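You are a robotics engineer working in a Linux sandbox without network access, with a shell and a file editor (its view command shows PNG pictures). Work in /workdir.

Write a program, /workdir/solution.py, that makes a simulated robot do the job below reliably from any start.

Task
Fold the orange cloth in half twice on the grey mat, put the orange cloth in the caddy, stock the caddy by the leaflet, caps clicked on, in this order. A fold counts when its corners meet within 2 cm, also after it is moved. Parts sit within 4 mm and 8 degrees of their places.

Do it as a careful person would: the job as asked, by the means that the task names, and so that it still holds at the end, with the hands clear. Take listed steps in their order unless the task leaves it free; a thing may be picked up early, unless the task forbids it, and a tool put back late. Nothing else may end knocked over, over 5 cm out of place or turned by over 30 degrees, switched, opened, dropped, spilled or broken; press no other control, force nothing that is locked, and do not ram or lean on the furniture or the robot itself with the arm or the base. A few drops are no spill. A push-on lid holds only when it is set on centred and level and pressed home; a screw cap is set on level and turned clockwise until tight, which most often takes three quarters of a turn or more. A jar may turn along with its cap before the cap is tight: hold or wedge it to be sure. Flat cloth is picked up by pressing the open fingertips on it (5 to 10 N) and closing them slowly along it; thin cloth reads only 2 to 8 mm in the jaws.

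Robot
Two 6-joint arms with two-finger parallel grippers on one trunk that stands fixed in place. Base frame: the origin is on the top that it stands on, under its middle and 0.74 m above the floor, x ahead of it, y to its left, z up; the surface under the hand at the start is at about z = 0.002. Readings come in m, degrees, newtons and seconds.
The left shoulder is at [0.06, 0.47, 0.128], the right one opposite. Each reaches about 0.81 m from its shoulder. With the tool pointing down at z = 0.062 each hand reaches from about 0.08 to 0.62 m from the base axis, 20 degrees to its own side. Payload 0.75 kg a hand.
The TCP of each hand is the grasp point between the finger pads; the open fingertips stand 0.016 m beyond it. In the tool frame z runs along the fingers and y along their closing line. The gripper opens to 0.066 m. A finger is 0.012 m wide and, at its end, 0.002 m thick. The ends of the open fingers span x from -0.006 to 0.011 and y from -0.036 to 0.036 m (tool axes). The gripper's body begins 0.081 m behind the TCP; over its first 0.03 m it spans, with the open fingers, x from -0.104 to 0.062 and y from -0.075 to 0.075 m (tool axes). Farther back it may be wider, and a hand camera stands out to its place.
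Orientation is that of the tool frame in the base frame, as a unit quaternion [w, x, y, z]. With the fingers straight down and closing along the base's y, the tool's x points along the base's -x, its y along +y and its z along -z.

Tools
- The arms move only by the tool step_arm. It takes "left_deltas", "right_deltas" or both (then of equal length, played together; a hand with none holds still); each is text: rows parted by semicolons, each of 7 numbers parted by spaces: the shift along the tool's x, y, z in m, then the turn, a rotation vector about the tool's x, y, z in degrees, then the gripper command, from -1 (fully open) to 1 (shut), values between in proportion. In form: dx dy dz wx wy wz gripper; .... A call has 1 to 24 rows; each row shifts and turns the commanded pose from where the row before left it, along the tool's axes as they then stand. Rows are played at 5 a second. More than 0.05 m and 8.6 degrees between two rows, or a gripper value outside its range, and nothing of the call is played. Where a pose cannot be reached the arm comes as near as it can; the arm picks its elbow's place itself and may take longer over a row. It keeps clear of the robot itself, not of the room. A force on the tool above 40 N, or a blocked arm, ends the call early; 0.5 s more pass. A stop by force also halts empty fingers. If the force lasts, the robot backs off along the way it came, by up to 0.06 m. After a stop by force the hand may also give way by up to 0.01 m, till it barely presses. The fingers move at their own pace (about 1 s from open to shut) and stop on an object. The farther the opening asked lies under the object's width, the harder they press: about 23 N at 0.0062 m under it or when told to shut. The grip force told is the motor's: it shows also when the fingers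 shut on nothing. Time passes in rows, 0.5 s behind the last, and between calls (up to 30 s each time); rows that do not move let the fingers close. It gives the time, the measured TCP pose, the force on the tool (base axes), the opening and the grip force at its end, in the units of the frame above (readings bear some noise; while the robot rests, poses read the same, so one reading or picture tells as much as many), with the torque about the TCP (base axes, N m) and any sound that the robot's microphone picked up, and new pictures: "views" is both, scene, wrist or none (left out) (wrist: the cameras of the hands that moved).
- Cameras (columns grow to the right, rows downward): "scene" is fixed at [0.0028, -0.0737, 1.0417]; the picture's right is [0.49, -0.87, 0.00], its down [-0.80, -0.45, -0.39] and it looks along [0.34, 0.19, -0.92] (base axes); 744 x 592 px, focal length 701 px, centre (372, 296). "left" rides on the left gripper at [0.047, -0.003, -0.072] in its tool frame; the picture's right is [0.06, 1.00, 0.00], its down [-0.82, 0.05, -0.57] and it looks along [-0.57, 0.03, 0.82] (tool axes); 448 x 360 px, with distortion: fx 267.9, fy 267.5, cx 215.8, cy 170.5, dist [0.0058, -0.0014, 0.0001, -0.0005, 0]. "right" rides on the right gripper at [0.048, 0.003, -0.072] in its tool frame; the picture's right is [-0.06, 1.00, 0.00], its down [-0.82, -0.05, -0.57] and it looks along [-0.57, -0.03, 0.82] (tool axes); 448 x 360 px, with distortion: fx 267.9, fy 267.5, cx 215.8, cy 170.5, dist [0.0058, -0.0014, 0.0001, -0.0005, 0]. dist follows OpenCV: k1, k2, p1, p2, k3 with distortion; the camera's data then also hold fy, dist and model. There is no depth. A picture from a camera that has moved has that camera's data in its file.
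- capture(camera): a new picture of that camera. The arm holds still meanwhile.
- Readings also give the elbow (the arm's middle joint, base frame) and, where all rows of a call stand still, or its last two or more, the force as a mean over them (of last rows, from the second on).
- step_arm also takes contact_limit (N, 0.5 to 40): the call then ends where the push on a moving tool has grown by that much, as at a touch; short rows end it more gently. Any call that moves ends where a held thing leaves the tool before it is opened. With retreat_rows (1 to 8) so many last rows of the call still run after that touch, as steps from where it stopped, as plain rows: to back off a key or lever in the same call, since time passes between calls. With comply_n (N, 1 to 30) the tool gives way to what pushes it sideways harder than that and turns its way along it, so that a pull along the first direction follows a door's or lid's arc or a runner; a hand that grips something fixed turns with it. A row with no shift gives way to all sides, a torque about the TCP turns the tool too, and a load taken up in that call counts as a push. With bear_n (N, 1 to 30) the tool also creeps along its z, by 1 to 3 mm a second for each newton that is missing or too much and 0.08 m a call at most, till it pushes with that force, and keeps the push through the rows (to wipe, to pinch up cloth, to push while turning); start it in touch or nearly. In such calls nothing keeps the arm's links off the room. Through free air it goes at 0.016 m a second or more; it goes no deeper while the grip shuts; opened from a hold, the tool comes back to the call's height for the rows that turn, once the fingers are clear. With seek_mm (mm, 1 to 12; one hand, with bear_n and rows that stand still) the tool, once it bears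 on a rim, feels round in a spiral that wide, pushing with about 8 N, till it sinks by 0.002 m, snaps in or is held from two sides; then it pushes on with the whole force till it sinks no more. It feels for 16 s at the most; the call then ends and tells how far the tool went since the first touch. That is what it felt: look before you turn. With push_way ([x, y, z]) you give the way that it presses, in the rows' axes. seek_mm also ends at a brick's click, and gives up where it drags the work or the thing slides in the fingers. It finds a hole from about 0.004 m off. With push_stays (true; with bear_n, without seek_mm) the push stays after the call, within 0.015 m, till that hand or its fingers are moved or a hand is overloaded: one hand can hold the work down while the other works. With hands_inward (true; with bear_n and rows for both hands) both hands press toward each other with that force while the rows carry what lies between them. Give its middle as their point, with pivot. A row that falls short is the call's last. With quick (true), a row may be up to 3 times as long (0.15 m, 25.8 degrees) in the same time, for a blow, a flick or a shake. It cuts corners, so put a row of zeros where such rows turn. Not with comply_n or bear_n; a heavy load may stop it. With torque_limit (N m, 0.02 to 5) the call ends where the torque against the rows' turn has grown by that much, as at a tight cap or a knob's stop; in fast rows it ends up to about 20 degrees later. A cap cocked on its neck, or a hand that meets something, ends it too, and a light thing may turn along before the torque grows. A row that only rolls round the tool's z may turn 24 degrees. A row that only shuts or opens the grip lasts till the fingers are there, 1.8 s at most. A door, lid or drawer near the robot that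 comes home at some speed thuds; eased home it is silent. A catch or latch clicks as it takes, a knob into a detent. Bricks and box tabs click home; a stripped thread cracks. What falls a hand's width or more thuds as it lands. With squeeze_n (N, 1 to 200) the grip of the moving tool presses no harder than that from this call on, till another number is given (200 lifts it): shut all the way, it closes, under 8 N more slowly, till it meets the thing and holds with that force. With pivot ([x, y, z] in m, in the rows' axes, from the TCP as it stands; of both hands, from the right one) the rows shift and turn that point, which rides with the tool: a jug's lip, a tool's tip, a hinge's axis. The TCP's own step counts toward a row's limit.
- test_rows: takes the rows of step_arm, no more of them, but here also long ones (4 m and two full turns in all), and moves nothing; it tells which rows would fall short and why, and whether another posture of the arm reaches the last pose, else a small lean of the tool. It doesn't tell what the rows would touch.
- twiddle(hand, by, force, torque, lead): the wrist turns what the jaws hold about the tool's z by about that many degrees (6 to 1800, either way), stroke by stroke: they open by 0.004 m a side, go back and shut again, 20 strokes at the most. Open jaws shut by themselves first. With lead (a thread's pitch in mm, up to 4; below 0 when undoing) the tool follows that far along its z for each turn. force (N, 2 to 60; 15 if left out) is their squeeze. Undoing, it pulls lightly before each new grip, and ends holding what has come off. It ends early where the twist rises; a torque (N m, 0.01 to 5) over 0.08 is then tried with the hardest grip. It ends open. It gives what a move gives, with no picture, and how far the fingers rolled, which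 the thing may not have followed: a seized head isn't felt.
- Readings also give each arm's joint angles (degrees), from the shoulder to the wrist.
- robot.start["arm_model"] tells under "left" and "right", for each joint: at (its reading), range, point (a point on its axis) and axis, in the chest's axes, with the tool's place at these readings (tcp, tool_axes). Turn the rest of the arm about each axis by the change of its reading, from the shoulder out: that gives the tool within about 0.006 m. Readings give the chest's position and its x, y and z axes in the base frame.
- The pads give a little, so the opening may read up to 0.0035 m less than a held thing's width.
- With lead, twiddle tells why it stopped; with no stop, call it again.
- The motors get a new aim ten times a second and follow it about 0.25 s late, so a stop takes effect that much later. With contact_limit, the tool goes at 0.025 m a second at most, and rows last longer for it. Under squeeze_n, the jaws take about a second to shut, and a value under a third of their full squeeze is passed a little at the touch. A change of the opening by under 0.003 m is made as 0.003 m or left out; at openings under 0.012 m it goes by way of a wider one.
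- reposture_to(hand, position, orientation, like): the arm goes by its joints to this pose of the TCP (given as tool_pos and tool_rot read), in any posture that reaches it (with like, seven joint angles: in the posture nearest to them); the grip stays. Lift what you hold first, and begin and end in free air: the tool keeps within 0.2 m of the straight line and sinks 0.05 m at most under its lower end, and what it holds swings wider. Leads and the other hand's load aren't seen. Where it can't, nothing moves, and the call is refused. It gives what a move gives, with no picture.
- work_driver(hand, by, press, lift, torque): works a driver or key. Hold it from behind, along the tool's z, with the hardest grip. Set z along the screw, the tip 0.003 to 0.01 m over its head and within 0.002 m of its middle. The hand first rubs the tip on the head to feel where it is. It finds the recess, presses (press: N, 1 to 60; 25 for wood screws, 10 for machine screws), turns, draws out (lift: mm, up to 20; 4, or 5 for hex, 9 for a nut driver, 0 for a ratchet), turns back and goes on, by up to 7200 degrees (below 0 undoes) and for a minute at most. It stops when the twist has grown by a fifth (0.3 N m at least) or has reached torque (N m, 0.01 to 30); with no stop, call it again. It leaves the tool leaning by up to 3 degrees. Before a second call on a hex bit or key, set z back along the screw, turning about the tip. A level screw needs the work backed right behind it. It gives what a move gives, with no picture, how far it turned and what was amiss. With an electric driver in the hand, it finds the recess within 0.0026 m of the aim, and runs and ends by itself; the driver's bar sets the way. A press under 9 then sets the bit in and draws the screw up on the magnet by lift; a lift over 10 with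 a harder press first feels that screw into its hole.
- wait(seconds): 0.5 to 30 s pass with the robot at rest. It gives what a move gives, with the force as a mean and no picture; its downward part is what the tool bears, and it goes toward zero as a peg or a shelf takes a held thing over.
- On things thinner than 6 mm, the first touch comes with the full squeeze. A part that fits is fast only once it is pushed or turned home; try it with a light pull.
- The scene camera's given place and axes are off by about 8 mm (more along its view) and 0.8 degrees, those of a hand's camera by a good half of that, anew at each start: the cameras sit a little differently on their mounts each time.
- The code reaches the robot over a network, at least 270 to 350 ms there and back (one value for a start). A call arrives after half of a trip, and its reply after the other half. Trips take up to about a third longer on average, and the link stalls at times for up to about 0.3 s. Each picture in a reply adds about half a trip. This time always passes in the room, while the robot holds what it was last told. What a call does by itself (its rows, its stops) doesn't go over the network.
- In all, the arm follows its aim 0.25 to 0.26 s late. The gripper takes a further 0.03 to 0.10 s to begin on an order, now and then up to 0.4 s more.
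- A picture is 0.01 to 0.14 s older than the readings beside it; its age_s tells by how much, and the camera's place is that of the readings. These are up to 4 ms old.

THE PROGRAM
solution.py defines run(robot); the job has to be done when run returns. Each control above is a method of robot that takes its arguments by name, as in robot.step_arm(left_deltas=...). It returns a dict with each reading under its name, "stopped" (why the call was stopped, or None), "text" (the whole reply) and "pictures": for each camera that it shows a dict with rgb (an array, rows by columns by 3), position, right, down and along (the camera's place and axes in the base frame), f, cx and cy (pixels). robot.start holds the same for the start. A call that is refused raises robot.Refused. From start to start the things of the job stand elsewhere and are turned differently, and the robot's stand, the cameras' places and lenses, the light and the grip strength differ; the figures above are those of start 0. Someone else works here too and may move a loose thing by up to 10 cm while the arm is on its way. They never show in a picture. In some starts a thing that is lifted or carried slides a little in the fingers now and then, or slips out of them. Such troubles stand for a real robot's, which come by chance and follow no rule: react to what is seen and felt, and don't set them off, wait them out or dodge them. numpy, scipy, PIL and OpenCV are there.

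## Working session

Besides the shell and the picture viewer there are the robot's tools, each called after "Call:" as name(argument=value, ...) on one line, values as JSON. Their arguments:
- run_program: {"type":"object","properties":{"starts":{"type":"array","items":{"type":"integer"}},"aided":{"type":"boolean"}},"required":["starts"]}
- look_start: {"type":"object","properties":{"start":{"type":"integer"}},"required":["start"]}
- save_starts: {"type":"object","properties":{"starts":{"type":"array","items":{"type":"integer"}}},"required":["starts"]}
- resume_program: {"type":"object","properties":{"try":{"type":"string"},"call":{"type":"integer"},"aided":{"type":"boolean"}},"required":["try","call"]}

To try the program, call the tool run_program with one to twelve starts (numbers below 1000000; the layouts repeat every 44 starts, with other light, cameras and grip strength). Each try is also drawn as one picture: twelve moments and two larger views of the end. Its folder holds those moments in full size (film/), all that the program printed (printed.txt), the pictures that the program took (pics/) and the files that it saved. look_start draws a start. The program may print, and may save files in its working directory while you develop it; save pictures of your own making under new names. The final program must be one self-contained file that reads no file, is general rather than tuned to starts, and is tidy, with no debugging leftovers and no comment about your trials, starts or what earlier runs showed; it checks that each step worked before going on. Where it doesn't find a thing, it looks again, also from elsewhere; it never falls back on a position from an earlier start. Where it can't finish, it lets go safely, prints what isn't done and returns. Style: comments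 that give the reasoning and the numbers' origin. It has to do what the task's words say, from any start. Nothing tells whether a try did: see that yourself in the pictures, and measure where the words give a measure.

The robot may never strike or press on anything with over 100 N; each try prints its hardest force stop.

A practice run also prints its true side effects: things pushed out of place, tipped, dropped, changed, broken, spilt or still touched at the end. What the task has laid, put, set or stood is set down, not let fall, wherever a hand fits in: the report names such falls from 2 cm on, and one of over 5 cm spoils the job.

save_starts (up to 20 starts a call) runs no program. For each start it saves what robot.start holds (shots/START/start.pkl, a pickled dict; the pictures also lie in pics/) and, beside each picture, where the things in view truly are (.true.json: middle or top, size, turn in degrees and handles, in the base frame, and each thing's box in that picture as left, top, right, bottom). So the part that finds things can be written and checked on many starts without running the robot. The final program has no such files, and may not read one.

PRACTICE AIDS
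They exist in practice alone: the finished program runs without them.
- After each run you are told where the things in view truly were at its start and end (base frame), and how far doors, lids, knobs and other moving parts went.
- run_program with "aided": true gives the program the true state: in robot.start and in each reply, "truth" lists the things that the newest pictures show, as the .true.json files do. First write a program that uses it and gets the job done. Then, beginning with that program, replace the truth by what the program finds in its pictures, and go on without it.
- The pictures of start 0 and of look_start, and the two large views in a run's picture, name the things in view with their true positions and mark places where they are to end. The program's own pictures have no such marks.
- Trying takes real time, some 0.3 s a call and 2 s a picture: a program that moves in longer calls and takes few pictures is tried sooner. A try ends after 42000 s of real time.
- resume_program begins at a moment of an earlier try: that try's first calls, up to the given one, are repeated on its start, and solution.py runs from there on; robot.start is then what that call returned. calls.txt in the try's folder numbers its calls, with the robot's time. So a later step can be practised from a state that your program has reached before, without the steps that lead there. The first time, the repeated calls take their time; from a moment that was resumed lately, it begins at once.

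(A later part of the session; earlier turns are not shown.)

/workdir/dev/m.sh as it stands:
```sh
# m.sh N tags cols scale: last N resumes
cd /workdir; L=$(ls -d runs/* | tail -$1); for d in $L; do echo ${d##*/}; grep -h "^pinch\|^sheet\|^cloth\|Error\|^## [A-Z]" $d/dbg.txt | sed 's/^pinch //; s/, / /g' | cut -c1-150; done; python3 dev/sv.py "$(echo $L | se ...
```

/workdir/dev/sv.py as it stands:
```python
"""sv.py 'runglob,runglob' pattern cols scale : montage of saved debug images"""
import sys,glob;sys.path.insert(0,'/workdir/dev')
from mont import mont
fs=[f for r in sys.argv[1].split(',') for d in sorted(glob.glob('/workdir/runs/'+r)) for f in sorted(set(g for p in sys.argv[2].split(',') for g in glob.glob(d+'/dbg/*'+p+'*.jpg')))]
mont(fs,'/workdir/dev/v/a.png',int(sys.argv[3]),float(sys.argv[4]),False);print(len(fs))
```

Call:
resume_program(try="031_start4", call=95, aided=true)

```text
start 4: the program ran to its end; ended at 409 s after 51 calls; force stops 0; side effects: none; picture: runs/057_start4/film.png
truly, at the start (base frame, m): orange cloth middle [0.421, -0.167, 0.018], its own corners [[0.313, -0.2, 0.003], [0.39, -0.211, 0.003], [0.505, -0.234, 0.003], [0.436, -0.023, 0.004]], 40% lying open; grey mat top [0.375, -0.145, 0.002], turned -90.0 degrees; caddy top [0.446, 0.2, 0.004], turned -90.0 degrees; white spray bottle middle [0.431, 0.341, 0.048], turned -5.0 degrees; red air blower middle [0.281, 0.462, 0.059], turned -89.0 degrees; yellow swab tube middle [0.182, 0.332, 0.039], turned 141.0 degrees; green putty pot middle [0.23, 0.213, 0.022], turned 122.0 degrees; blue bottle cap middle [0.486, 0.443, 0.015], turned 138.0 degrees; black tube cap middle [0.367, 0.422, 0.009], turned -102.0 degrees; green pot lid middle [0.192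, 0.132, 0.008], turned 8.0 degrees; teal cleaning caddy middle [0.415, 0.2, 0.017], turned -90.0 degrees; leaflet middle [0.644, 0.285, 0.133], turned -90.0 degrees
truly, at the end (base frame, m): orange cloth middle [0.309, -0.017, 0.01], its own corners [[0.369, -0.108, 0.008], [0.401, 0.048, 0.014], [0.383, 0.014, 0.003], [0.367, -0.116, 0.003]], 33% lying open; grey mat top [0.375, -0.145, 0.002], turned -90.0 degrees; caddy top [0.446, 0.2, 0.004], turned -90.0 degrees; white spray bottle middle [0.431, 0.341, 0.048], turned -5.0 degrees; red air blower middle [0.281, 0.462, 0.059], turned -89.0 degrees; yellow swab tube middle [0.182, 0.332, 0.039], turned 141.0 degrees; green putty pot middle [0.23, 0.213, 0.022], turned 122.0 degrees; blue bottle cap middle [0.486, 0.443, 0.015], turned 138.0 degrees; black tube cap middle [0.367, 0.422, 0.009], turned -102.0 degrees; green pot lid middle [0.192, 0.132, 0.008], turned 8.0 degrees; teal cleaning caddy middle [0.415, 0.2, 0.017], turned -90.0 degrees; leaflet middle [0.644, 0.285, 0.133], turned -90.0 degrees; yellow data lead middle [0.33, -0.453, 0.002]; red data lead middle [0.233, -0.453, 0.002]; blue data lead middle [0.427, -0.453, 0.002]
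```

```bash
cd /workdir; bash dev/m.sh 2 S_ 8 0.38; grep -h "^drag\|^hems" runs/05[67]*/dbg.txt
```

```text
056_start4
variant {}
start uvz [[5 144 5] [-2 139 4] [2 -139 3] [10 -135 4]] [[-100 16 62] [-9 12 55]] 0.066 0.0316
back uvz [[1 138 6] [-2 139 5] [2 -139 3] [-1 -135 5]] [[-113 12 10] [-1 11 39]] 0.066 0.0316
hems -0.00799999999999998 -0.013499999999999984
shut uvz [[6 130 5] [-2 138 5] [4 -135 3] [5 -125 5]] [[-114 12 10] [-12 14 6]] 0.066 0.002
off uvz [[6 130 5] [-2 138 5] [4 -135 3] [5 -125 5]] [[-112 14 53] [-12 14 6]] 0.066 0.002
pulled uvz [[30 128 3] [-2 138 5] [4 -135 3] [26 -123 3]] [[-111 15 55] [16 14 22]] 0.066 0.002
hung uvz [[20 17 25] [-81 58 4] [-58 -56 3] [27 0 24]] [[-106 12 147] [13 14 153]] 0.0071 0.002
cloth [[382 -108 8] [419 34 19] [377 -5 3] [379 -126 8]] 0.34 0.046 sides [ 18 147  60 121] diag [103 166]
sheet packet 0.355 [142 212 161 143] [4 2 3 2] MIS 165 unseen 0
057_start4
variant {'OUTER': 0.001 'PULL': 0.04}
start uvz [[4 144 5] [-2 139 4] [2 -139 3] [10 -135 4]] [[-100 16 63] [-9 14 56]] 0.066 0.0316
back uvz [[-9 136 7] [-2 139 6] [2 -139 3] [-4 -134 5]] [[-122 9 10] [1 11 36]] 0.066 0.0316
hems -0.007749999999999979 -0.01999999999999999
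shut uvz [[-3 128 8] [-1 137 5] [3 -138 3] [0 -122 5]] [[-124 9 10] [-20 13 6]] 0.066 0.002
off uvz [[-1 128 8] [-1 137 5] [3 -138 3] [-1 -123 5]] [[-121 13 52] [-20 13 6]] 0.066 0.002
pulled uvz [[36 128 3] [-1 137 5] [3 -138 3] [37 -121 3]] [[-121 13 54] [23 15 23]] 0.066 0.002
hung uvz [[28 10 27] [-84 55 4] [-69 -53 3] [34 -4 25]] [[-88 9 151] [27 13 155]] 0.002 0.002
cloth [[382 -106 8] [413 50 14] [395 16 3] [380 -114 3]] 0.33 0.038 sides [ 10 159  40 131] diag [123 168]
sheet packet 0.356 [144 201 143 149] [4 3 3 3] MIS 167 unseen 0
16
drag [ 3.9 13.7 -8.7]
drag [ 4.5 16.9 -8.8]
hems -8.0 -13.5 0.178 0.007
drag [ 2.7 -3.2 -0.2]
drag [ 3.3 -5.1 -0.1]
drag [ 0.4 14.   0.2]
drag [ 1.7 19.2  0. ]
hems -7.7 -20.0 0.183 0.004
drag [ 3.3 -3.5 -0. ]
drag [ 4.4 -5.2 -0.3]
```

View /workdir/dev/v/a.png

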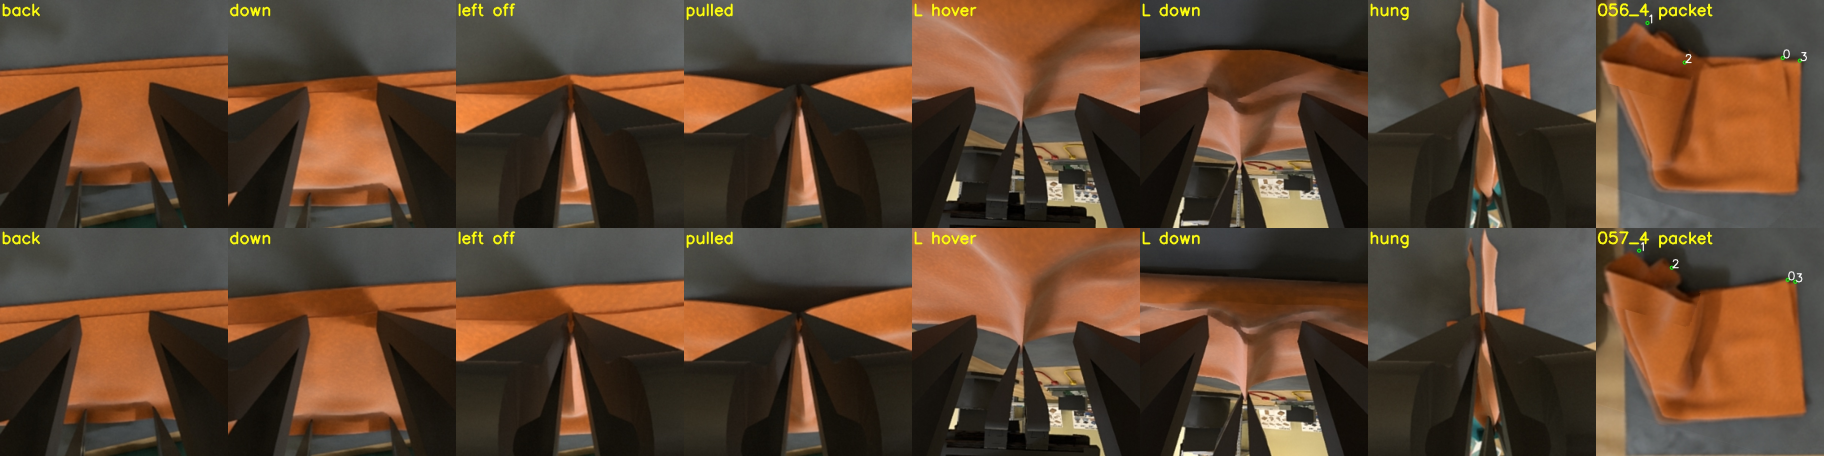

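```bash
cd /workdir; ls; ls runs | tail -5; wc -l src/*.py dev/x25.py; grep -n -i "stop\|force" runs/056_start4/dbg.txt | head -20
```

```text
dev
pics
runs
shots
solution.py
src
start0
053_start4
054_start4
055_start4
056_start4
057_start4
   171 src/a_kin.py
   475 src/b_view.py
   216 src/c_arm.py
   168 src/d_room.py
   180 src/e_find.py
   183 src/f_sheet.py
   196 src/g_cloth.py
   198 src/g_fold.py
   322 src/h_stock.py
    43 dev/x25.py
  2152 total
15:  9  335 l n2 [ 0.3665 -0.0429  0.0099] e [ 1.8  5.3 -8.1  0.8 -0.2 -0.8] F [-2.7, 3.9, 1.0] op 0.066 0.1  ['stopped in row 2 (left hand): the force on the tool passed its limit at 80 N (the readings are from after the stop); the commanded pose is now the measured one']
```

```bash
cd /workdir; cat dev/x25.py; cat dev/hook.py
```

```text
def snap(arms,name,side='right'):
    im=cv2.resize(np.ascontiguousarray(arms.view(side).rgb[0:300,70:370,::-1]),(600,600),interpolation=cv2.INTER_CUBIC);cv2.putText(im,name,(3,40),0,1.4,(0,255,255),3);dbg_img('S_t',im)
def rel(arms,tag,u,o=[]):
    arms.robot.capture(camera='scene');c=np.array(dbg_truth('orange cloth')['own_corners']);v=np.cross(UP,u);o+=[c[1:3].mean(0)];o=o[0]
    dbg('pinch',tag,'uvz',(np.c_[(c-o)@u,(c-o)@v,c[:,2]]*1e3).round().astype(int).tolist(),[(np.r_[(arms.tip(s)-o)@u,(arms.tip(s)-o)@v,arms.tip(s)[2]]*1e3).round().astype(int).tolist() for s in SHOULDER],arms.opening('left'),arms.opening('right'))
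def drag(arms,side,way,far,pre):
    t0=arms.tip(side);op=arms.jaws[side]
    for k in range(5):
        left=far-(arms.tip(side)-t0)@way
        if left<.002:break
        tr=arms.track({side:[shifted(arms,side,way*(left+.004))]},.005)[side]
        arms.play({side:[(arms.joints(side),op)]*pre*(k==0)+tr+tr[-1:]},bear_n=2,push_way=(-arms.pose(side)[1][2]).round(4).tolist());dbg('drag',((arms.tip(side)-t0)*1e3).round(1))
def main(robot):
    globals().update(variant(VARS))
    arms,e=dbg_resume(robot);room=Room(arms.world);KEEP[0]=1;op=.032
    sh=look_at_cloth(arms);q=sh.frame(STRIP_WAY);o,c=(q[1]+q[2])/2,(q[0]+q[3])/2;out=heading(o-c);u=toward(out)
    eo=at_height(sh.edge(o-u*.05,out),.005);ec=at_height(sh.edge(c+u*.05,out+180),.005)
    ch={'left':margin_choices(ec+u*PULL,out,.007),'right':[x for x in margin_choices(eo+u*PULL,out+180,.012) if abs(wrap(x[2][0]-out))>90]}
    line=ch['left'][0][1]-ch['right'][0][1];turn=wrap(PACKET_WAY+90-heading(line),180);mid=work_place(room.world)+[-.1,.06,0]
    ends={s:mid+g*rot_z(turn)@line/2 for s,g in zip(SHOULDER,(1,-1))}
    plan=plan_laying(room,ch,op,ends,dict.fromkeys(SHOULDER,turn),PACKET_WAY,glide(SIDE/2,.07));st=plan[0]
    (lt,la),(rt,ra)=st['left'],st['right'];arms.jaws.update(left=.066,right=op);L={'left':(lt+u*(.03-PULL),la)};R={'right':(rt-u*PULL,ra)}
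    travel(arms,raised({**L,**R},.055));rel(arms,'start',u)
    lower(arms,L,.007)
    if PINCHED:
        bear(arms,'left',op,5,squeeze_n=200);bear(arms,'left',0,1,squeeze_n=20);arms.move_all(one_step(raised(L,.011)),tied=True)
        arms.move_all(one_step(raised({'left':(L['left'][0]-u*.022,la)},.011)),step=.006,rest=1,tied=True)
    else:drag(arms,'left',-u,BACK,4)
    rel(arms,'back',u);snap(arms,'back')
    a,b=hems_in(arms.view('right'),at_height(eo,.004),out);dbg('pinch hems',a,b);s=u*(b+OUTER+.012);R={'right':(R['right'][0]+s,ra)}
    lower(arms,R,.003);bear(arms,'right',op,5,squeeze_n=200);snap(arms,'down');bear(arms,'right',0,1,squeeze_n=20);rel(arms,'shut',u)
    if PINCHED:arms.move_all(one_step(raised({'left':(L['left'][0]-u*.014,la)},.011)),step=.006,rest=1,tied=True);arms.set_jaws({'left':.026},rows=2)
    else:drag(arms,'left',u,.004,0)
    rise(arms,['left'],.05);snap(arms,'left off');rel(arms,'off',u)
    arms.move_all(one_step(raised(R,.012)),tied=True);arms.move_all(one_step(raised({'right':(rt+s,ra)},.025)),step=.006,rest=1,tied=True);snap(arms,'pulled');rel(arms,'pulled',u)
    arms.jaws['left']=.04;arms.move_all(one_step(raised({'left':(lt,la)},.05)),look=True);snap(arms,'L hover','left')
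    lower(arms,{'left':(lt,la)},.005);bear(arms,'left',.04,5,squeeze_n=200);snap(arms,'L down','left');bear(arms,'left',0,1,squeeze_n=20)
    arms.move_all(one_step(raised(st,.05)),step=.008,tied=True)
    arms.move_all({s:[tip_pose(*p)] for s,p in plan[1].items()},step=.015,rest=2,tied=True);rel(arms,'hung',u);snap(arms,'hung')
    lay(arms,plan)
    sh=look_at_cloth(arms);dbg_look(arms,sh,2)
PULL=.025;PINCHED=0;OUTER=.003;BACK=.018
VARS=[{},dict(OUTER=.001,PULL=.04)]
# ---- dev only ----
import pickle, os, sys, time, traceback
np.set_printoptions(precision=4, suppress=True, linewidth=220)
LOG = []; TAG = ['']; OFF = [0]
def dbg(*a):
    with open('dbg.txt', 'a') as f: print(*a, file=f)
def dbg_tag(t): TAG[0] = t; dbg('##', t)
def dbg_img(name, im):
    os.makedirs('dbg', exist_ok=True); cv2.imwrite('dbg/%03d_%s.jpg' % (len(LOG) - 1, name), im)
def dbg_move(arms, tracks, options):
    r = arms.reply; LOG[-1][1]['_state'] = arms.world.state.copy()
    extra = [l for l in r['text'].split('\n') if not l.startswith(('left_', 'right_', 'chest', 'left joints', 'right joints', 'time_s', 'truth', 'stops so far'))]
    for s in tracks:
        dbg('%3d %4.0f' % (len(LOG) - 1, r['time_s']), s[0], 'n%d' % len(tracks[s]), np.round(arms.tip(s), 4), 'e', np.round(difference(arms.pose(s), arms.world.tool_pose(s, tracks[s][-1][0])), 1), 'F', r[s + '_contact_force'], 'op', r[s + '_opening'], r[s + '_grasp_force'], options or '', str(extra)[:300] if extra else '')
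def dbg_truth(name):
    for _, r in LOG[::-1]:
        for t in r.get('truth', []):
            if t['name'] == name: return t
class Rec:
    def __init__(s, robot):
        s.r = robot; s.start = robot.start; s.Refused = robot.Refused; LOG.append(('start', dict(robot.start)))
    def __getattr__(s, name):
        def f(**k):
            r = getattr(s.r, name)(**k); d = dict(r); d['_call'] = (name, k); LOG.append((TAG[0], d)); return r
        return f
def dbg_key(r): return tuple(np.round(np.r_[r['time_s'], r['left_tool_pos'], r['right_tool_pos']], 4).tolist())
def dbg_save(name, arms, **extra):
    """state for resuming at the present call"""
    a = {k: v for k, v in vars(arms).items() if k not in ('robot', 'world', 'reply')}
    pickle.dump((dbg_key(arms.reply), dict(vars(arms.world)), a, extra), open('state_%s_%d.pkl' % (name, OFF[0] + len(LOG) - 1), 'wb'))
    dbg('saved', name, OFF[0] + len(LOG) - 1, arms.reply['time_s'])
def dbg_resume(robot):
    """arms, extra for a resumed try, or None"""
    import glob
    if robot.start['time_s'] == 0: return None
    key = np.array(dbg_key(robot.start)); best = None
    for f in glob.glob('/workdir/runs/*/state_*.pkl'):
        try: k, w, a, extra = pickle.load(open(f, 'rb'))
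        except Exception: continue
        d = np.abs(np.array(k) - key) @ np.r_[0.001, np.ones(6)]
        if best is None or d < best[0]: best = d, f, w, a, extra
    d, f, w, a, extra = best; dbg('resumed', f, d); OFF[0] = int(f[:-4].split('_')[-1])
    world = World(); vars(world).update(w); arms = Arms(robot, world); vars(arms).update({k: v for k, v in a.items() if k not in ('told', 'lead')})
    return arms, extra
def dbg_begin(robot):
    got = dbg_resume(robot)
    if got: return got[0]
    arms = Arms(robot, World()); survey(arms); w = arms.world
    for s in SHOULDER: dbg(s, np.round(w.arm(s), 1))
    for t, n in (('mat', 'grey mat'), ('caddy', 'teal cleaning caddy')): dbg(t, w.pose(t)[0], heading(w.pose(t)[1][:, 0]), dbg_truth(n))
    dbg_save('survey', arms); return arms
def dev_run(robot, main):
    try: main(Rec(robot))
    except Exception: dbg(traceback.format_exc()); print(traceback.format_exc().split("\n")[-2][-120:])
    finally:
        for _, r in LOG:
            if 'pictures' in r: r['pictures'] = {c: {**P, 'rgb': None, 'png': cv2.imencode('.png', P['rgb'])[1]} for c, P in r['pictures'].items()}
        pickle.dump(LOG, open('log.pkl', 'wb'))
LIKE = []
def dbg_like(*a): LIKE.append(a)
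SH=dict(zip(['bottle','blower','tube','pot','blue cap','black cap','lid'],['white spray bottle','red air blower','yellow swab tube','green putty pot','blue bottle cap','black tube cap','green pot lid']))
def dbg_name(): return os.getcwd().split('/')[-1].replace('start','')
def dbg_part(v,poses,tag):
    if not LOG:return
    im=cv2.resize(np.ascontiguousarray(v.rgb[...,::-1]),None,fx=2,fy=2,interpolation=cv2.INTER_CUBIC)
    P=[PARTS[n].outline(v,p)[0] for n,p in poses]+[v.world.point('caddy',e.at) for e in(CADDY_EDGES,RIM_EDGES)];P=np.vstack(P)
    for p in v.pixels(P)[v.depth(P)>.02]:cv2.circle(im,tuple(np.clip((p+.5)*2-.5,-1e4,1e4).round().astype(int).tolist()),2,(255,0,255),-1)
    cv2.putText(im,dbg_name()+' %d '%(len(LOG)-1)+tag,(3,40),0,1.4,(0,255,255),3);dbg_img('P_'+tag.replace(' ',''),im)
def dbg_lost(arms,name,load):
    dbg('## LOST',name,'held' if load else 'pick',arms.reply['stopped'])
    if 'truth' in LOG[0][1]:arms.robot.capture(camera='scene');dbg(dbg_truth(SH[name]))
def dbg_result(arms,room,name):
    if 'truth' not in LOG[0][1]:return
    arms.robot.capture(camera='left');t=dbg_truth(SH[name]);c=dbg_truth('teal cleaning caddy');own=(np.array(t['centre'])-c['centre'])@rot_z(c['yaw'])
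    dbg('## RESULT',name,((np.r_[own[:2],t['foot_top_z'][0]]-room.stocked[name])*1e3).round(1),t['tilt'],'caddy',c['centre'][:2],c['yaw'])
def dbg_held(arms,load,own=None):
    v=arms.view('left');dbg_part(v,[(load.name,load.pose(v.tool))],'held '+load.name)
    if 'truth' not in LOG[0][1]:return
    t=dbg_truth(SH[load.name]);c=dbg_truth('teal cleaning caddy');f=load.pose(arms.pose('left'))[0]
    tp=arms.world.point('caddy',(at_height(np.array(t['centre'])-c['centre'],0))@rot_z(c['yaw']))
    d=(at_height(tp,t['foot_top_z'][0])-f)@arms.pose('left')[1]
    dbg('true',(d*1e3).round(1),t['tilt'],'' if own is None else ('off',((tp-arms.world.point('caddy',own))@arms.pose('left')[1]*1e3)[:2].round(1).tolist()))
def dbg_at(arms,load,aim,f=''):
    dbg("at",f,((load.pose(arms.pose(HAND))[0]-aim)@arms.pose(HAND)[1]*[1e3,1e3,-1e3]).round(1),arms.reply["left_contact_force"][2],(arms.reply["stopped"] or "")[:12],arms.snaps)
HEMS=[]
def dbg_hem(e,d):HEMS.append((e,d))
VIEWS=[[]];CORN=[None]
def dbg_views(v):VIEWS[0]=v
def dbg_shift(arms):
    t=dbg_truth('grey mat');p,R=arms.world.pose('mat');A=rot_z(wrap(heading(R[:,0])-90,180))
    return lambda q:at_height(p+A@(np.array(q)-t['top']),q[2])
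def dbg_corners(arms):
    t=dbg_truth('orange cloth')
    if not t:return np.zeros((0,3))
    f=dbg_shift(arms);c=CORN[0]=np.array([f(q) for q in t['own_corners']])
    dbg('cloth',(c*1e3).round().astype(int).tolist(),t['lies_open'],t['top_z'],'sides',(norm(c-np.roll(c,1,0))*1e3).round().astype(int),'diag',(norm(c[:2]-c[2:])*1e3).round().astype(int))
    return c
def dbg_pair(d,corners,way=0):
    c=CORN[0];f=lambda p:'?' if c is None else (lambda d:str(d.argmin()) if d.min()<.012 else '%d~'%d.argmin() if d.min()<.03 else 'x')(norm(c[:,:2]-p[:2]))
    dbg('## pair','%d%s'%(d,'b' if way<0 else 'f'),'-'.join(f(v[0]) for v in corners.values()))
def dbg_plan(x):dbg('plan',[{s[0]:np.round(np.r_[st[s][0][:2]*1e3,wrap(st[s][1][0]),st[s][1][1:]]).astype(int).tolist() for s in st} if st else None for st in x])
def dbg_look(arms,sh,folds,way=None):
    tag=['heap' if len([1 for t,_ in LOG if t])==0 else 'laid','strip','packet','tray'][folds];dbg_tag(tag);c=dbg_corners(arms)
    sides,gaps=sh.shape([0,STRIP_WAY,PACKET_WAY,PACKET_WAY][folds]);m=''
    if len(c) and folds:
        D=norm(c[:,None]-c);m='MIS %d'%(1e3*(np.sort(D,1)[:,1].max() if folds==1 else D.max()))
    dbg('sheet %s %.3f'%(tag,sh.area),(sides*1e3).round().astype(int).tolist(),(gaps*1e3).round().astype(int).tolist(),m,'unseen',sh.unseen)
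    dbg_sheet(sh,c,tag,.19 if folds<2 else .12);dbg_save(tag,arms)
def dbg_sheet(sh,c,tag,half=.19):
    cell=half/300;u=np.arange(half,-half,-cell)[:600];m=sh.middle;X,Y=np.meshgrid(m[0]+u,m[1]+u,indexing='ij');P=np.stack([X,Y,X*0+.004],-1)
    acc=np.zeros((600,600,3));n=np.zeros((600,600,1))
    for v in VIEWS[0]:
        px=v.pixels(P).astype(np.float32);im=cv2.remap(np.ascontiguousarray(v.rgb[...,::-1]),px[...,0],px[...,1],cv2.INTER_CUBIC);s=v.sees(P)[...,None];acc+=im*s;n+=s
    im=(acc/np.maximum(n,1)).astype(np.uint8);f=lambda p:(int((m[1]+half-p[1])/cell),int((m[0]+half-p[0])/cell))
    for k,p in enumerate(c):cv2.circle(im,f(p),4,(0,255,0),2);cv2.putText(im,str(k),f(p),0,1,(255,255,255),2)
    cv2.putText(im,dbg_name()+' '+tag,(3,40),0,1.4,(0,255,255),3);dbg_img('S_'+tag,im)

FILM=[0]
def dbg_leg(arms,k):
    if not FILM[0]:return
    r=arms.robot.capture(camera='scene');P=r['pictures']['scene'];t=dbg_truth('orange cloth');c=np.array(t['own_corners']);D=norm(c[:,None]-c)
    m=np.array(t['centre'])-P['position'];u=int(P['cx']+P['f']*(m@P['right'])/(m@P['along']));v=int(P['cy']+P['f']*(m@P['down'])/(m@P['along']))
    im=np.pad(P['rgb'][...,::-1],((200,200),(200,200),(0,0)))[v+90:v+310,u+90:u+310];im=cv2.resize(np.ascontiguousarray(im),(600,600),interpolation=cv2.INTER_CUBIC)
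    cv2.putText(im,'leg%d %d'%(k,D.max()*1e3),(3,40),0,1.4,(0,255,255),3);dbg_img('S_leg',im);dbg('leg',k,(c*1e3).round().astype(int).tolist(),[(arms.tip(s)*1e3).round().astype(int).tolist() for s in SHOULDER])
def variant(V):
    """next variant of a batch of resumes"""
    try:k=int(open('/workdir/dev/count').read())
    except Exception:k=0
    open('/workdir/dev/count','w').write(str(k+1));dbg('pinch variant',V[k%len(V)]);return V[k%len(V)]
```

```bash
cd /workdir; cat src/g_cloth.py
```

```text
# ---------------------------------------------------------------------------------------------
# Handling the cloth
# ---------------------------------------------------------------------------------------------

PINCH = 0.032       # a narrower pinch raises too low a pleat to hold
WEDGE = 0.062
BUNCH = 0.056
KEEP = [0.5]  #DBG
STEPS = [0.04, 0.026]  #DBG
# The headings along which the two folds are laid. They bring the corner that holds all four layers
# nearest to the left hand, which alone reaches the caddy.
STRIP_WAY, PACKET_WAY = 68, 182
LEANS = range(-30, 46, 5)
BANKS = (0, -15, 15, -30, 30, -45, 45)


def raised(stance, z):
    """Poses with the lowest corner of the fingertips, which are 0.01 wide, at this height."""
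    return {side: tip_pose(at_height(tip, z + 0.005 * abs(np.sin(np.radians(angles[1])))), angles)
            for side, (tip, angles) in stance.items()}


def one_step(poses):
    return {side: [pose] for side, pose in poses.items()}


def shifted(arms, side, shift):
    p, R = arms.pose(side)
    return p + shift, R


def rise(arms, sides, height=0.05):
    return arms.move_all({side: [shifted(arms, side, UP * 0.02), shifted(arms, side, UP * height)]
                          for side in sides}, step=0.012)


def bear(arms, side, opening, rows, force=5, **options):
    """Press straight down with the 5 N that take hold of cloth."""
    return arms.play({side: [(arms.joints(side), opening)] * rows}, bear_n=force,
                     push_way=(-arms.pose(side)[1][2]).round(4).tolist(), **options)


def lower(arms, stance, top):
    """Bring the fingertips to just over the cloth; the arms are too stiff to go further unfelt."""
    arms.move_all(one_step(raised(stance, top + 0.012)), step=0.01, rest=1)
    arms.settle(raised(stance, top + 0.008), 0.0015)
    arms.move_all(one_step(raised(stance, top + 0.004)), rest=1)


def come_down(arms, sheet, stance, openings, top=CLOTH_Z, at_hems=()):
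    """Lower the hands after a close look. Gives the stance as that mends it, or None if the cloth is gone.

    Only hands at a flat hem are mended: the camera looks aslant, and so misplaces what is raised.
    """
    arms.jaws.update(openings)
    travel(arms, raised(stance, top + 0.05), look=True)
    mended = {}
    for side, (tip, angles) in stance.items():
        view = arms.view(side)
        shift = sheet.shift_in(view, tip) if side in at_hems else 0
        if shift is None or not sheet.still_in(view, tip):
            dbg("## GONE")  #DBG
            return None
        mended[side] = tip + shift, angles
    lower(arms, mended, top)
    return mended


def holds_cloth(arms, side):
    """One layer reads 0.0012, a pleat 0.002 and more, and empty fingers less than 0.0005."""
    return arms.opening(side) > 0.001


def take(arms, sheet, stance, openings, top=CLOTH_Z, at_hems=()):
    """Pinch the cloth and lift it a little. Says whether all hands hold it; if not, all let go."""
    stance = come_down(arms, sheet, stance, openings, top, at_hems)
    if not stance:
        return False
    for side, (tip, angles) in stance.items():
        for attempt in range(3):
            if attempt:     # the edge slid out of the fingers, so they go a little further in
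                tip = tip + 0.003 * unit(at_height(sheet.middle - tip, 0))
                arms.jaws[side] = openings[side]
                rise(arms, [side], 0.025)
                lower(arms, {side: (tip, angles)}, top)
            bear(arms, side, openings[side], 5, squeeze_n=200)
            if STEPS and side == "right" and openings[side] > 0.04:  #DBG
                for o in STEPS: bear(arms, side, o, 1, 4)  #DBG
            bear(arms, side, 0, 1, squeeze_n=20)    # under a limit the jaws shut within the one row
            dbg("pinch", side, arms.opening(side))  #DBG
            if holds_cloth(arms, side):
                break
    if all(holds_cloth(arms, side) for side in stance):
        arms.move_all(one_step(raised(stance, 0.04)), step=0.008, tied=True)
        dbg_leg(arms, 0)  #DBG
        if all(holds_cloth(arms, side) for side in stance):
            return True
        arms.move_all(one_step(raised(stance, 0.014)), step=0.008, tied=True)
    dbg("## MISS", [arms.opening(side) for side in stance])  #DBG
    let_go(arms, stance)
    return False


def let_go(arms, sides, opening=0.026):
    arms.set_jaws(dict.fromkeys(sides, opening), rows=2)
    rise(arms, sides)


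def swung(before, after):
    """Routes from stance to stance. Two hands go round their middle, which keeps the cloth taut."""
    steps = np.linspace(0, 1, 7)
    routes = {side: between(side, tip_pose(*before[side]), tip_pose(*after[side]), steps) for side in after}
    if len(routes) == 2:
        tips = [np.array([p + R @ TIP for p, R in routes[side]]) for side in SHOULDER]
        lines = tips[0] - tips[1]
        slack = (np.linspace(norm(lines[0]), norm(lines[-1]), len(steps)) - norm(lines))[:, None] * unit(lines)
        for side, sign in zip(SHOULDER, (1, -1)):
            routes[side] = [(p + sign * gap / 2, R) for (p, R), gap in zip(routes[side], slack)]
    return {side: route[1:] for side, route in routes.items()}


def lay(arms, plan, opening=0.026):
    """Follow a plan of plan_laying() and let go. If one hand loses the cloth, the other lays it down."""
    paces = [(0.015, 2), (0.015, 4)] + [(0.012, 0)] * (len(plan) - 4) + [(0.006, 1)]   # the rests calm its swing
    for k, (step, rest) in enumerate(paces, 1):
        routes = swung(plan[1], plan[2]) if k == 2 else {side: [tip_pose(*place)] for side, place in plan[k].items()}
        if not (arms.move_all(routes, step=step, rest=rest, tied=True)
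                or arms.move_all({side: route[-1:] for side, route in routes.items()}, step=step, rest=rest, tied=True)):
            dbg("## STOP", arms.reply["stopped"])  #DBG
            break
        dbg_leg(arms, k)  #DBG
    dbg("laid with", [arms.opening(side) for side in plan[0]], [arms.reply[side + "_contact_force"] for side in plan[0]])  #DBG
    let_go(arms, plan[0], opening)


def corner_choices(corner, along, across):
    """Pinches at a corner with the pleat along one edge, so that it sends no wave into the cloth."""
    tip = corner + toward(along) * 0.009 + toward(across) * (PINCH / 2 + 0.004)
    return [(2 * abs(off), tip, (along + flip + off, lean, 0))
            for flip in (0, 180) for off in range(-48, 49, 8) for lean in LEANS]


def edge_choices(edge, inward):
    """Pinches whose pleat runs inward from an edge."""
    return [(3 * abs(off), edge + toward(inward) * 0.01, (inward + flip + off, lean, 0))
            for flip in (0, 180) for off in (0, -6, 6, -12, 12) for lean in LEANS]


def margin_choices(edge, inward, inset):
    """The same with the fingertips leaning so that only their outer corners touch, at this inset."""
    return [(0, edge + toward(inward) * (inset + 0.005 * np.cos(np.radians(lean))), (inward + flip, sign * lean, 0))
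            for flip, sign in ((0, 1), (180, -1)) for lean in LEANS if lean >= 10]


def bunch_choices(edge, outward):
    """Grips with one finger outside a hem, which sweeps all layers in; it is banked to reach the mat."""
    return [(0, edge - toward(outward) * (BUNCH / 2 - 0.004), (outward + 90 * flip, 0, 7 * flip))
            for flip in (1, -1)]


def carried(room, before, tips, yaws):
    """The next stance: at these places, at about these yaws and tilted as need be.

    No wrist may pass the end of its range: it would roll back the long way and wring the cloth.
    """
    choices = {}
    for side, (_, (yaw, *tilt)) in before.items():
        roll = wrist_roll(side, before[side]) - (yaws[side] - yaw)
        places = [(2 * abs(off) + np.hypot(lean - tilt[0], bank - tilt[1]) * KEEP[0], tips[side], (yaws[side] + off, lean, bank))
                  for off in (0, -12, 12, -24, 24) for lean in LEANS for bank in {tilt[1], *BANKS}]
        choices[side] = [choice for choice in places if abs(wrist_roll(side, choice[1:]) - roll) < 130]
    return best_stance(room, choices, 0)


def glide(length, drag):
    """Stops (way still to go, height) that brush a hanging cloth's hem on the mat and lay it down.

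    The hands go further than they sink, by drag, which sweeps the hem back and pulls it straight.
    """
    return [(length + drag, length + 0.02), (length - 0.025, length - 0.03), (0.012, 0.03), (0, 0.014)]


def plan_laying(room, choices, opening, ends, turns, way, stops):
    """Stances that pinch the cloth, lift it straight up, turn it and go along way to the ends, or None."""
    for stance in good_stances(room, choices, opening, (0, 0.05)):
        yaws = {side: angles[0] for side, (_, angles) in stance.items()}
        legs = [({side: at_height(tip, stops[0][1]) for side, (tip, _) in stance.items()}, yaws)]
        legs += [({side: at_height(end - toward(way) * back, z) for side, end in ends.items()},
                  {side: yaws[side] + turns[side] for side in stance}) for back, z in stops]
        plan = [stance]
        for tips, turned in legs:
            plan.append(plan[-1] and carried(room, plan[-1], tips, turned))
        dbg_plan(plan)  #DBG
        if plan[-1]:
            return plan
    return None
```

```bash
cd /workdir; cat src/g_fold.py
```

```text
# ---------------------------------------------------------------------------------------------
# Spreading and folding
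# ---------------------------------------------------------------------------------------------

def spread(arms, room, sheet, handled):
    """Hang the cloth by two neighbouring corners and lay it out, so that it trails as it lay.

    Gives the way that it was laid, 1 for ahead and -1 for back, or 0 if no such corners are in reach.
    handled: where the last tries pinched it or left its held corners; others are tried first.
    """
    options = []
    for doubt, ends in sheet.hems():
        for (left, right), way in zip(itertools.permutations(ends), (-1, 1)):
            turn = abs(wrap(heading(left[0] - right[0]) - 90))
            again = [sum(norm(corner - p) < 0.03 for p in handled) for corner, _, _ in ends]
            if turn < 100:
                options.append((doubt + turn / 10 + 30 * sum(again) + 150 * min(again), way, {"left": left, "right": right}))
    for doubt, way, corners in sorted((option for option in options if option[0] < 330), key=lambda option: option[0])[:6]:
        # The hem is held a little taut, and laid 0.02 beyond its place, which the tug takes back.
        ends = {side: work_place(room.world) + [way * (SIDE / 2 + 0.02), sign * (SIDE / 2 - 0.007), 0]
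                for side, sign in zip(SHOULDER, (1, -1))}
        choices = {side: corner_choices(at_height(p, CLOTH_Z), along, across) for side, (p, along, across) in corners.items()}
        turns = {side: wrap(along - corners[side][1]) for side, along in zip(SHOULDER, (-90, 90))}
        plan = plan_laying(room, choices, PINCH, ends, turns, 90 - 90 * way, glide(SIDE - 0.03, 0.04))
        if plan:
            dbg_pair(doubt, corners, way)  #DBG
            if take(arms, sheet, plan[0], dict.fromkeys(SHOULDER, PINCH)):
                lay(arms, plan, 0.034)
                handled[:] = ends.values()
            else:
                handled += [corner for corner, _, _ in corners.values()]
            return way
    return 0


def toss(arms, room, sheet, count):
    """Hang the cloth by one point and draw it out over the mat, which turns other corners up."""
    place = work_place(room.world)
    points = [sheet.rim[k] + toward(inward) * 0.03 for _, k, inward in sheet.peaks()[:4]] + [sheet.middle]
    for way, p, side in itertools.product(np.roll([-60, 70, -90, 40], -count), points, ("right", "left")):
        choices = [(0, at_height(p, CLOTH_Z), (yaw, lean, 0)) for yaw in range(-180, 180, 20) for lean in LEANS]
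        plan = plan_laying(room, {side: choices}, PINCH, {side: place + toward(way) * 0.13}, {side: 0}, way, glide(0.28, 0))
        if plan:
            dbg("## toss", side)  #DBG
            if take(arms, sheet, plan[0], {side: PINCH}):
                lay(arms, plan, 0.034)
            return
    raise Trouble("the cloth lies out of reach")


def tug(arms, room, sheet, way):
    """Draw the cloth by two corners ahead (way 1) or back (-1); that unrolls the hem which trails.

    Shut fingertips do it by friction, as a pinch would roll another hem. They also go apart as far
    as the corners are short of the cloth's width. Says whether the corners are in reach.
    """
    frame = sheet.frame(0)
    outward = {"left": 90 - 45 * way, "right": 45 * way - 90}
    corners = {side: sheet.nearest(frame[k] + toward(outward[side]) * 0.02)
               for side, k in zip(SHOULDER, (0, 3) if way > 0 else (1, 2))}
    across = corners["left"] - corners["right"]
    apart = unit(across) * np.clip(SIDE + 0.001 - norm(across), 0, 0.03) / 2
    stance = best_stance(room, {side: [(0, at_height(p - toward(outward[side]) * 0.016, CLOTH_Z), (yaw, lean, 0))
                                       for yaw in range(0, 360, 20) for lean in LEANS]
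                                for side, p in corners.items()}, 0, (0, 0.05))
    dbg_plan([stance])  #DBG
    if stance and come_down(arms, sheet, stance, dict.fromkeys(stance, 0)):
        tracks = arms.track({side: [shifted(arms, side, toward(0) * way * 0.05 + apart * sign)]
                             for side, sign in zip(SHOULDER, (1, -1))}, 0.008)
        arms.play({side: [(arms.joints(side), 0)] * 4 + track + track[-1:] for side, track in tracks.items()}, bear_n=4)
        rise(arms, stance)
    return bool(stance)


def fold(arms, room, sheet, choices, middle, way, drag, openings, top, at_hems):
    """Pinch both ends of the crease to be, so that the cloth hangs doubled, and lay it down so.

    The crease ends up through middle, facing that way. Says whether the cloth was lifted.
    """
    line = choices["left"][0][1] - choices["right"][0][1]
    turn = wrap(way + 90 - heading(line), 180)
    ends = {side: middle + sign * rot_z(turn) @ line / 2 for side, sign in zip(SHOULDER, (1, -1))}
    plan = plan_laying(room, choices, max(openings.values()), ends, dict.fromkeys(SHOULDER, turn), way, glide(SIDE / 2, drag))
    if not (plan and take(arms, sheet, plan[0], openings, top, at_hems)):
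        return False
    lay(arms, plan)
    return True


def fold_first(arms, room, sheet):
    frame = sheet.frame(0)
    points = {side: (frame[near] + frame[far]) / 2
              for side, near, far in (("left", 1, 0), ("right", 2, 3))}
    choices = {}
    for side, other in itertools.permutations(points):
        inward = heading(points[other] - points[side])
        edge = sheet.edge(points[side] + toward(inward) * 0.05, inward + 180)
        choices[side] = edge_choices(at_height(edge, CLOTH_Z), inward)
    return fold(arms, room, sheet, choices, work_place(room.world) + [0.02, 0.1, 0], STRIP_WAY, 0.05, dict.fromkeys(SHOULDER, PINCH), CLOTH_Z, SHOULDER)


def fold_second(arms, room, sheet):
    """A pinch takes only the layer on top, so the open side is held by the lower layer's margin."""
    frame = sheet.frame(STRIP_WAY)
    open_side, closed_side = (frame[1] + frame[2]) / 2, (frame[0] + frame[3]) / 2
    out = heading(open_side - closed_side)
    closed_edge, hem = (at_height(sheet.edge(p - toward(way) * 0.05, way), 0.005)
                        for p, way in ((closed_side, out + 180), (open_side, out)))
    choices = {"left": margin_choices(closed_edge, out, 0.007), "right": bunch_choices(hem, out)}
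    return fold(arms, room, sheet, choices, work_place(room.world) + [-0.1, 0.06, 0], PACKET_WAY, 0.07, {"left": PINCH + 0.004, "right": BUNCH}, 0.005, ["right"])


def flaws(sheet, way, length, width):
    """How far the sides are off a rectangle's, and how far its corners lie off the outline."""
    sides, gaps = sheet.shape(way)
    return sides - [length, width, length, width], gaps


def is_flat(sheet):
    sides, gaps = flaws(sheet, 0, SIDE, SIDE)
    return sheet.area > 0.98 and np.abs(sides - 0.002).max() < 0.007 and gaps.max() < 0.008


def is_strip(sheet):
    sides, gaps = flaws(sheet, STRIP_WAY, SIDE / 2 + 0.003, SIDE)
    return 0.48 < sheet.area < 0.57 and np.abs(sides - [0, 0.004, 0, 0.004]).max() < 0.013 and gaps.max() < 0.012


def is_packet(sheet):
    sides, gaps = flaws(sheet, PACKET_WAY, SIDE / 2, SIDE / 2)
    return 0.23 < sheet.area < 0.3 and np.abs(sides).max() < 0.014 and gaps.max() < 0.014


def flatten(arms, room, count):
    """Spread and tug the cloth till it lies flat and square. Gives it as it then lies."""
    way, areas, handled = 0, [], []
    for _ in range(14):
        sheet = look_at_cloth(arms)
        dbg_look(arms, sheet, 0)  #DBG
        if is_flat(sheet):
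            return sheet
        # Tugs go to and fro, the first against the way it was laid, as long as two of them gain anything.
        areas.append(sheet.area)
        if way and sheet.area > 0.86 and (len(areas) < 4 or len(areas) < 6 and areas[-1] > areas[-3] + 0.015):
            way = -way
            if tug(arms, room, sheet, way):
                continue
        way, areas = spread(arms, room, sheet, handled), []
        if not way:
            toss(arms, room, sheet, next(count))
    raise Trouble("the cloth could not be spread")


def is_stowed(sheet, world):
    """Whether it lies within the tray's walls, still about a quarter of the cloth in size."""
    beyond = np.abs(world.own("caddy", sheet.rim) - TRAY_MIDDLE)[:, :2] - TRAY_HALF
    dbg("beyond", beyond.max(0))  #DBG
    return beyond.max() < 0.01 and 0.19 < sheet.area < 0.31


def stow(arms, room, sheet):
    """Carry the packet by the corner where both creases meet, and lay it along a diagonal of the tray.

    The fingers close on that corner from outside, so no layer is dragged over another, and the
    four free corners all hang straight below it.
    """
    _, free, _, closed = sheet.frame(PACKET_WAY)
    diagonal, inset = heading(closed - free), 0.024
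    length = norm(closed - free) - inset
    choices = [(abs(off), at_height(closed - toward(diagonal) * inset, MAT_TOP), (diagonal + flip + off, lean, 0))
               for flip in (0, 180) for off in (0, -10, 10) for lean in LEANS]
    first = wrap(heading(room.world.pose("caddy")[1][:, 0]) + 45 - diagonal, 90)
    for turn in sorted(first + np.array([-90, 0, 90]), key=abs):
        end = room.world.point("caddy", TRAY_MIDDLE) + toward(diagonal + turn) * (length - 0.095)
        stops = [(length + 0.015, length + 0.07)] + glide(length, 0.015)
        plan = plan_laying(room, {"left": choices}, WEDGE, {"left": end}, {"left": turn}, diagonal + turn, stops)
        if plan:
            travel(arms, {"right": PARKED["right"]})
            if take(arms, sheet, plan[0], {"left": WEDGE}, MAT_TOP):
                lay(arms, plan, 0.034)
            return


def fold_and_stow(arms, room):
    """Each step starts from what a look finds; after a poor one the cloth is spread out again."""
    count = itertools.count()
    for _ in range(2):
        sheet = flatten(arms, room, count)
        for lies_ready, step in ((is_flat, fold_first), (is_strip, fold_second), (is_packet, stow)):
            for _ in range(3):
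                if lies_ready(sheet):
                    step(arms, room, sheet)
                    sheet = look_at_cloth(arms, step is stow)
                    dbg_look(arms, sheet, [fold_first, fold_second, stow].index(step) + 1)  #DBG
                    if step is stow and is_stowed(sheet, room.world):
                        return
        toss(arms, room, sheet, next(count))
    raise Trouble("the cloth is not folded and in the caddy")
```

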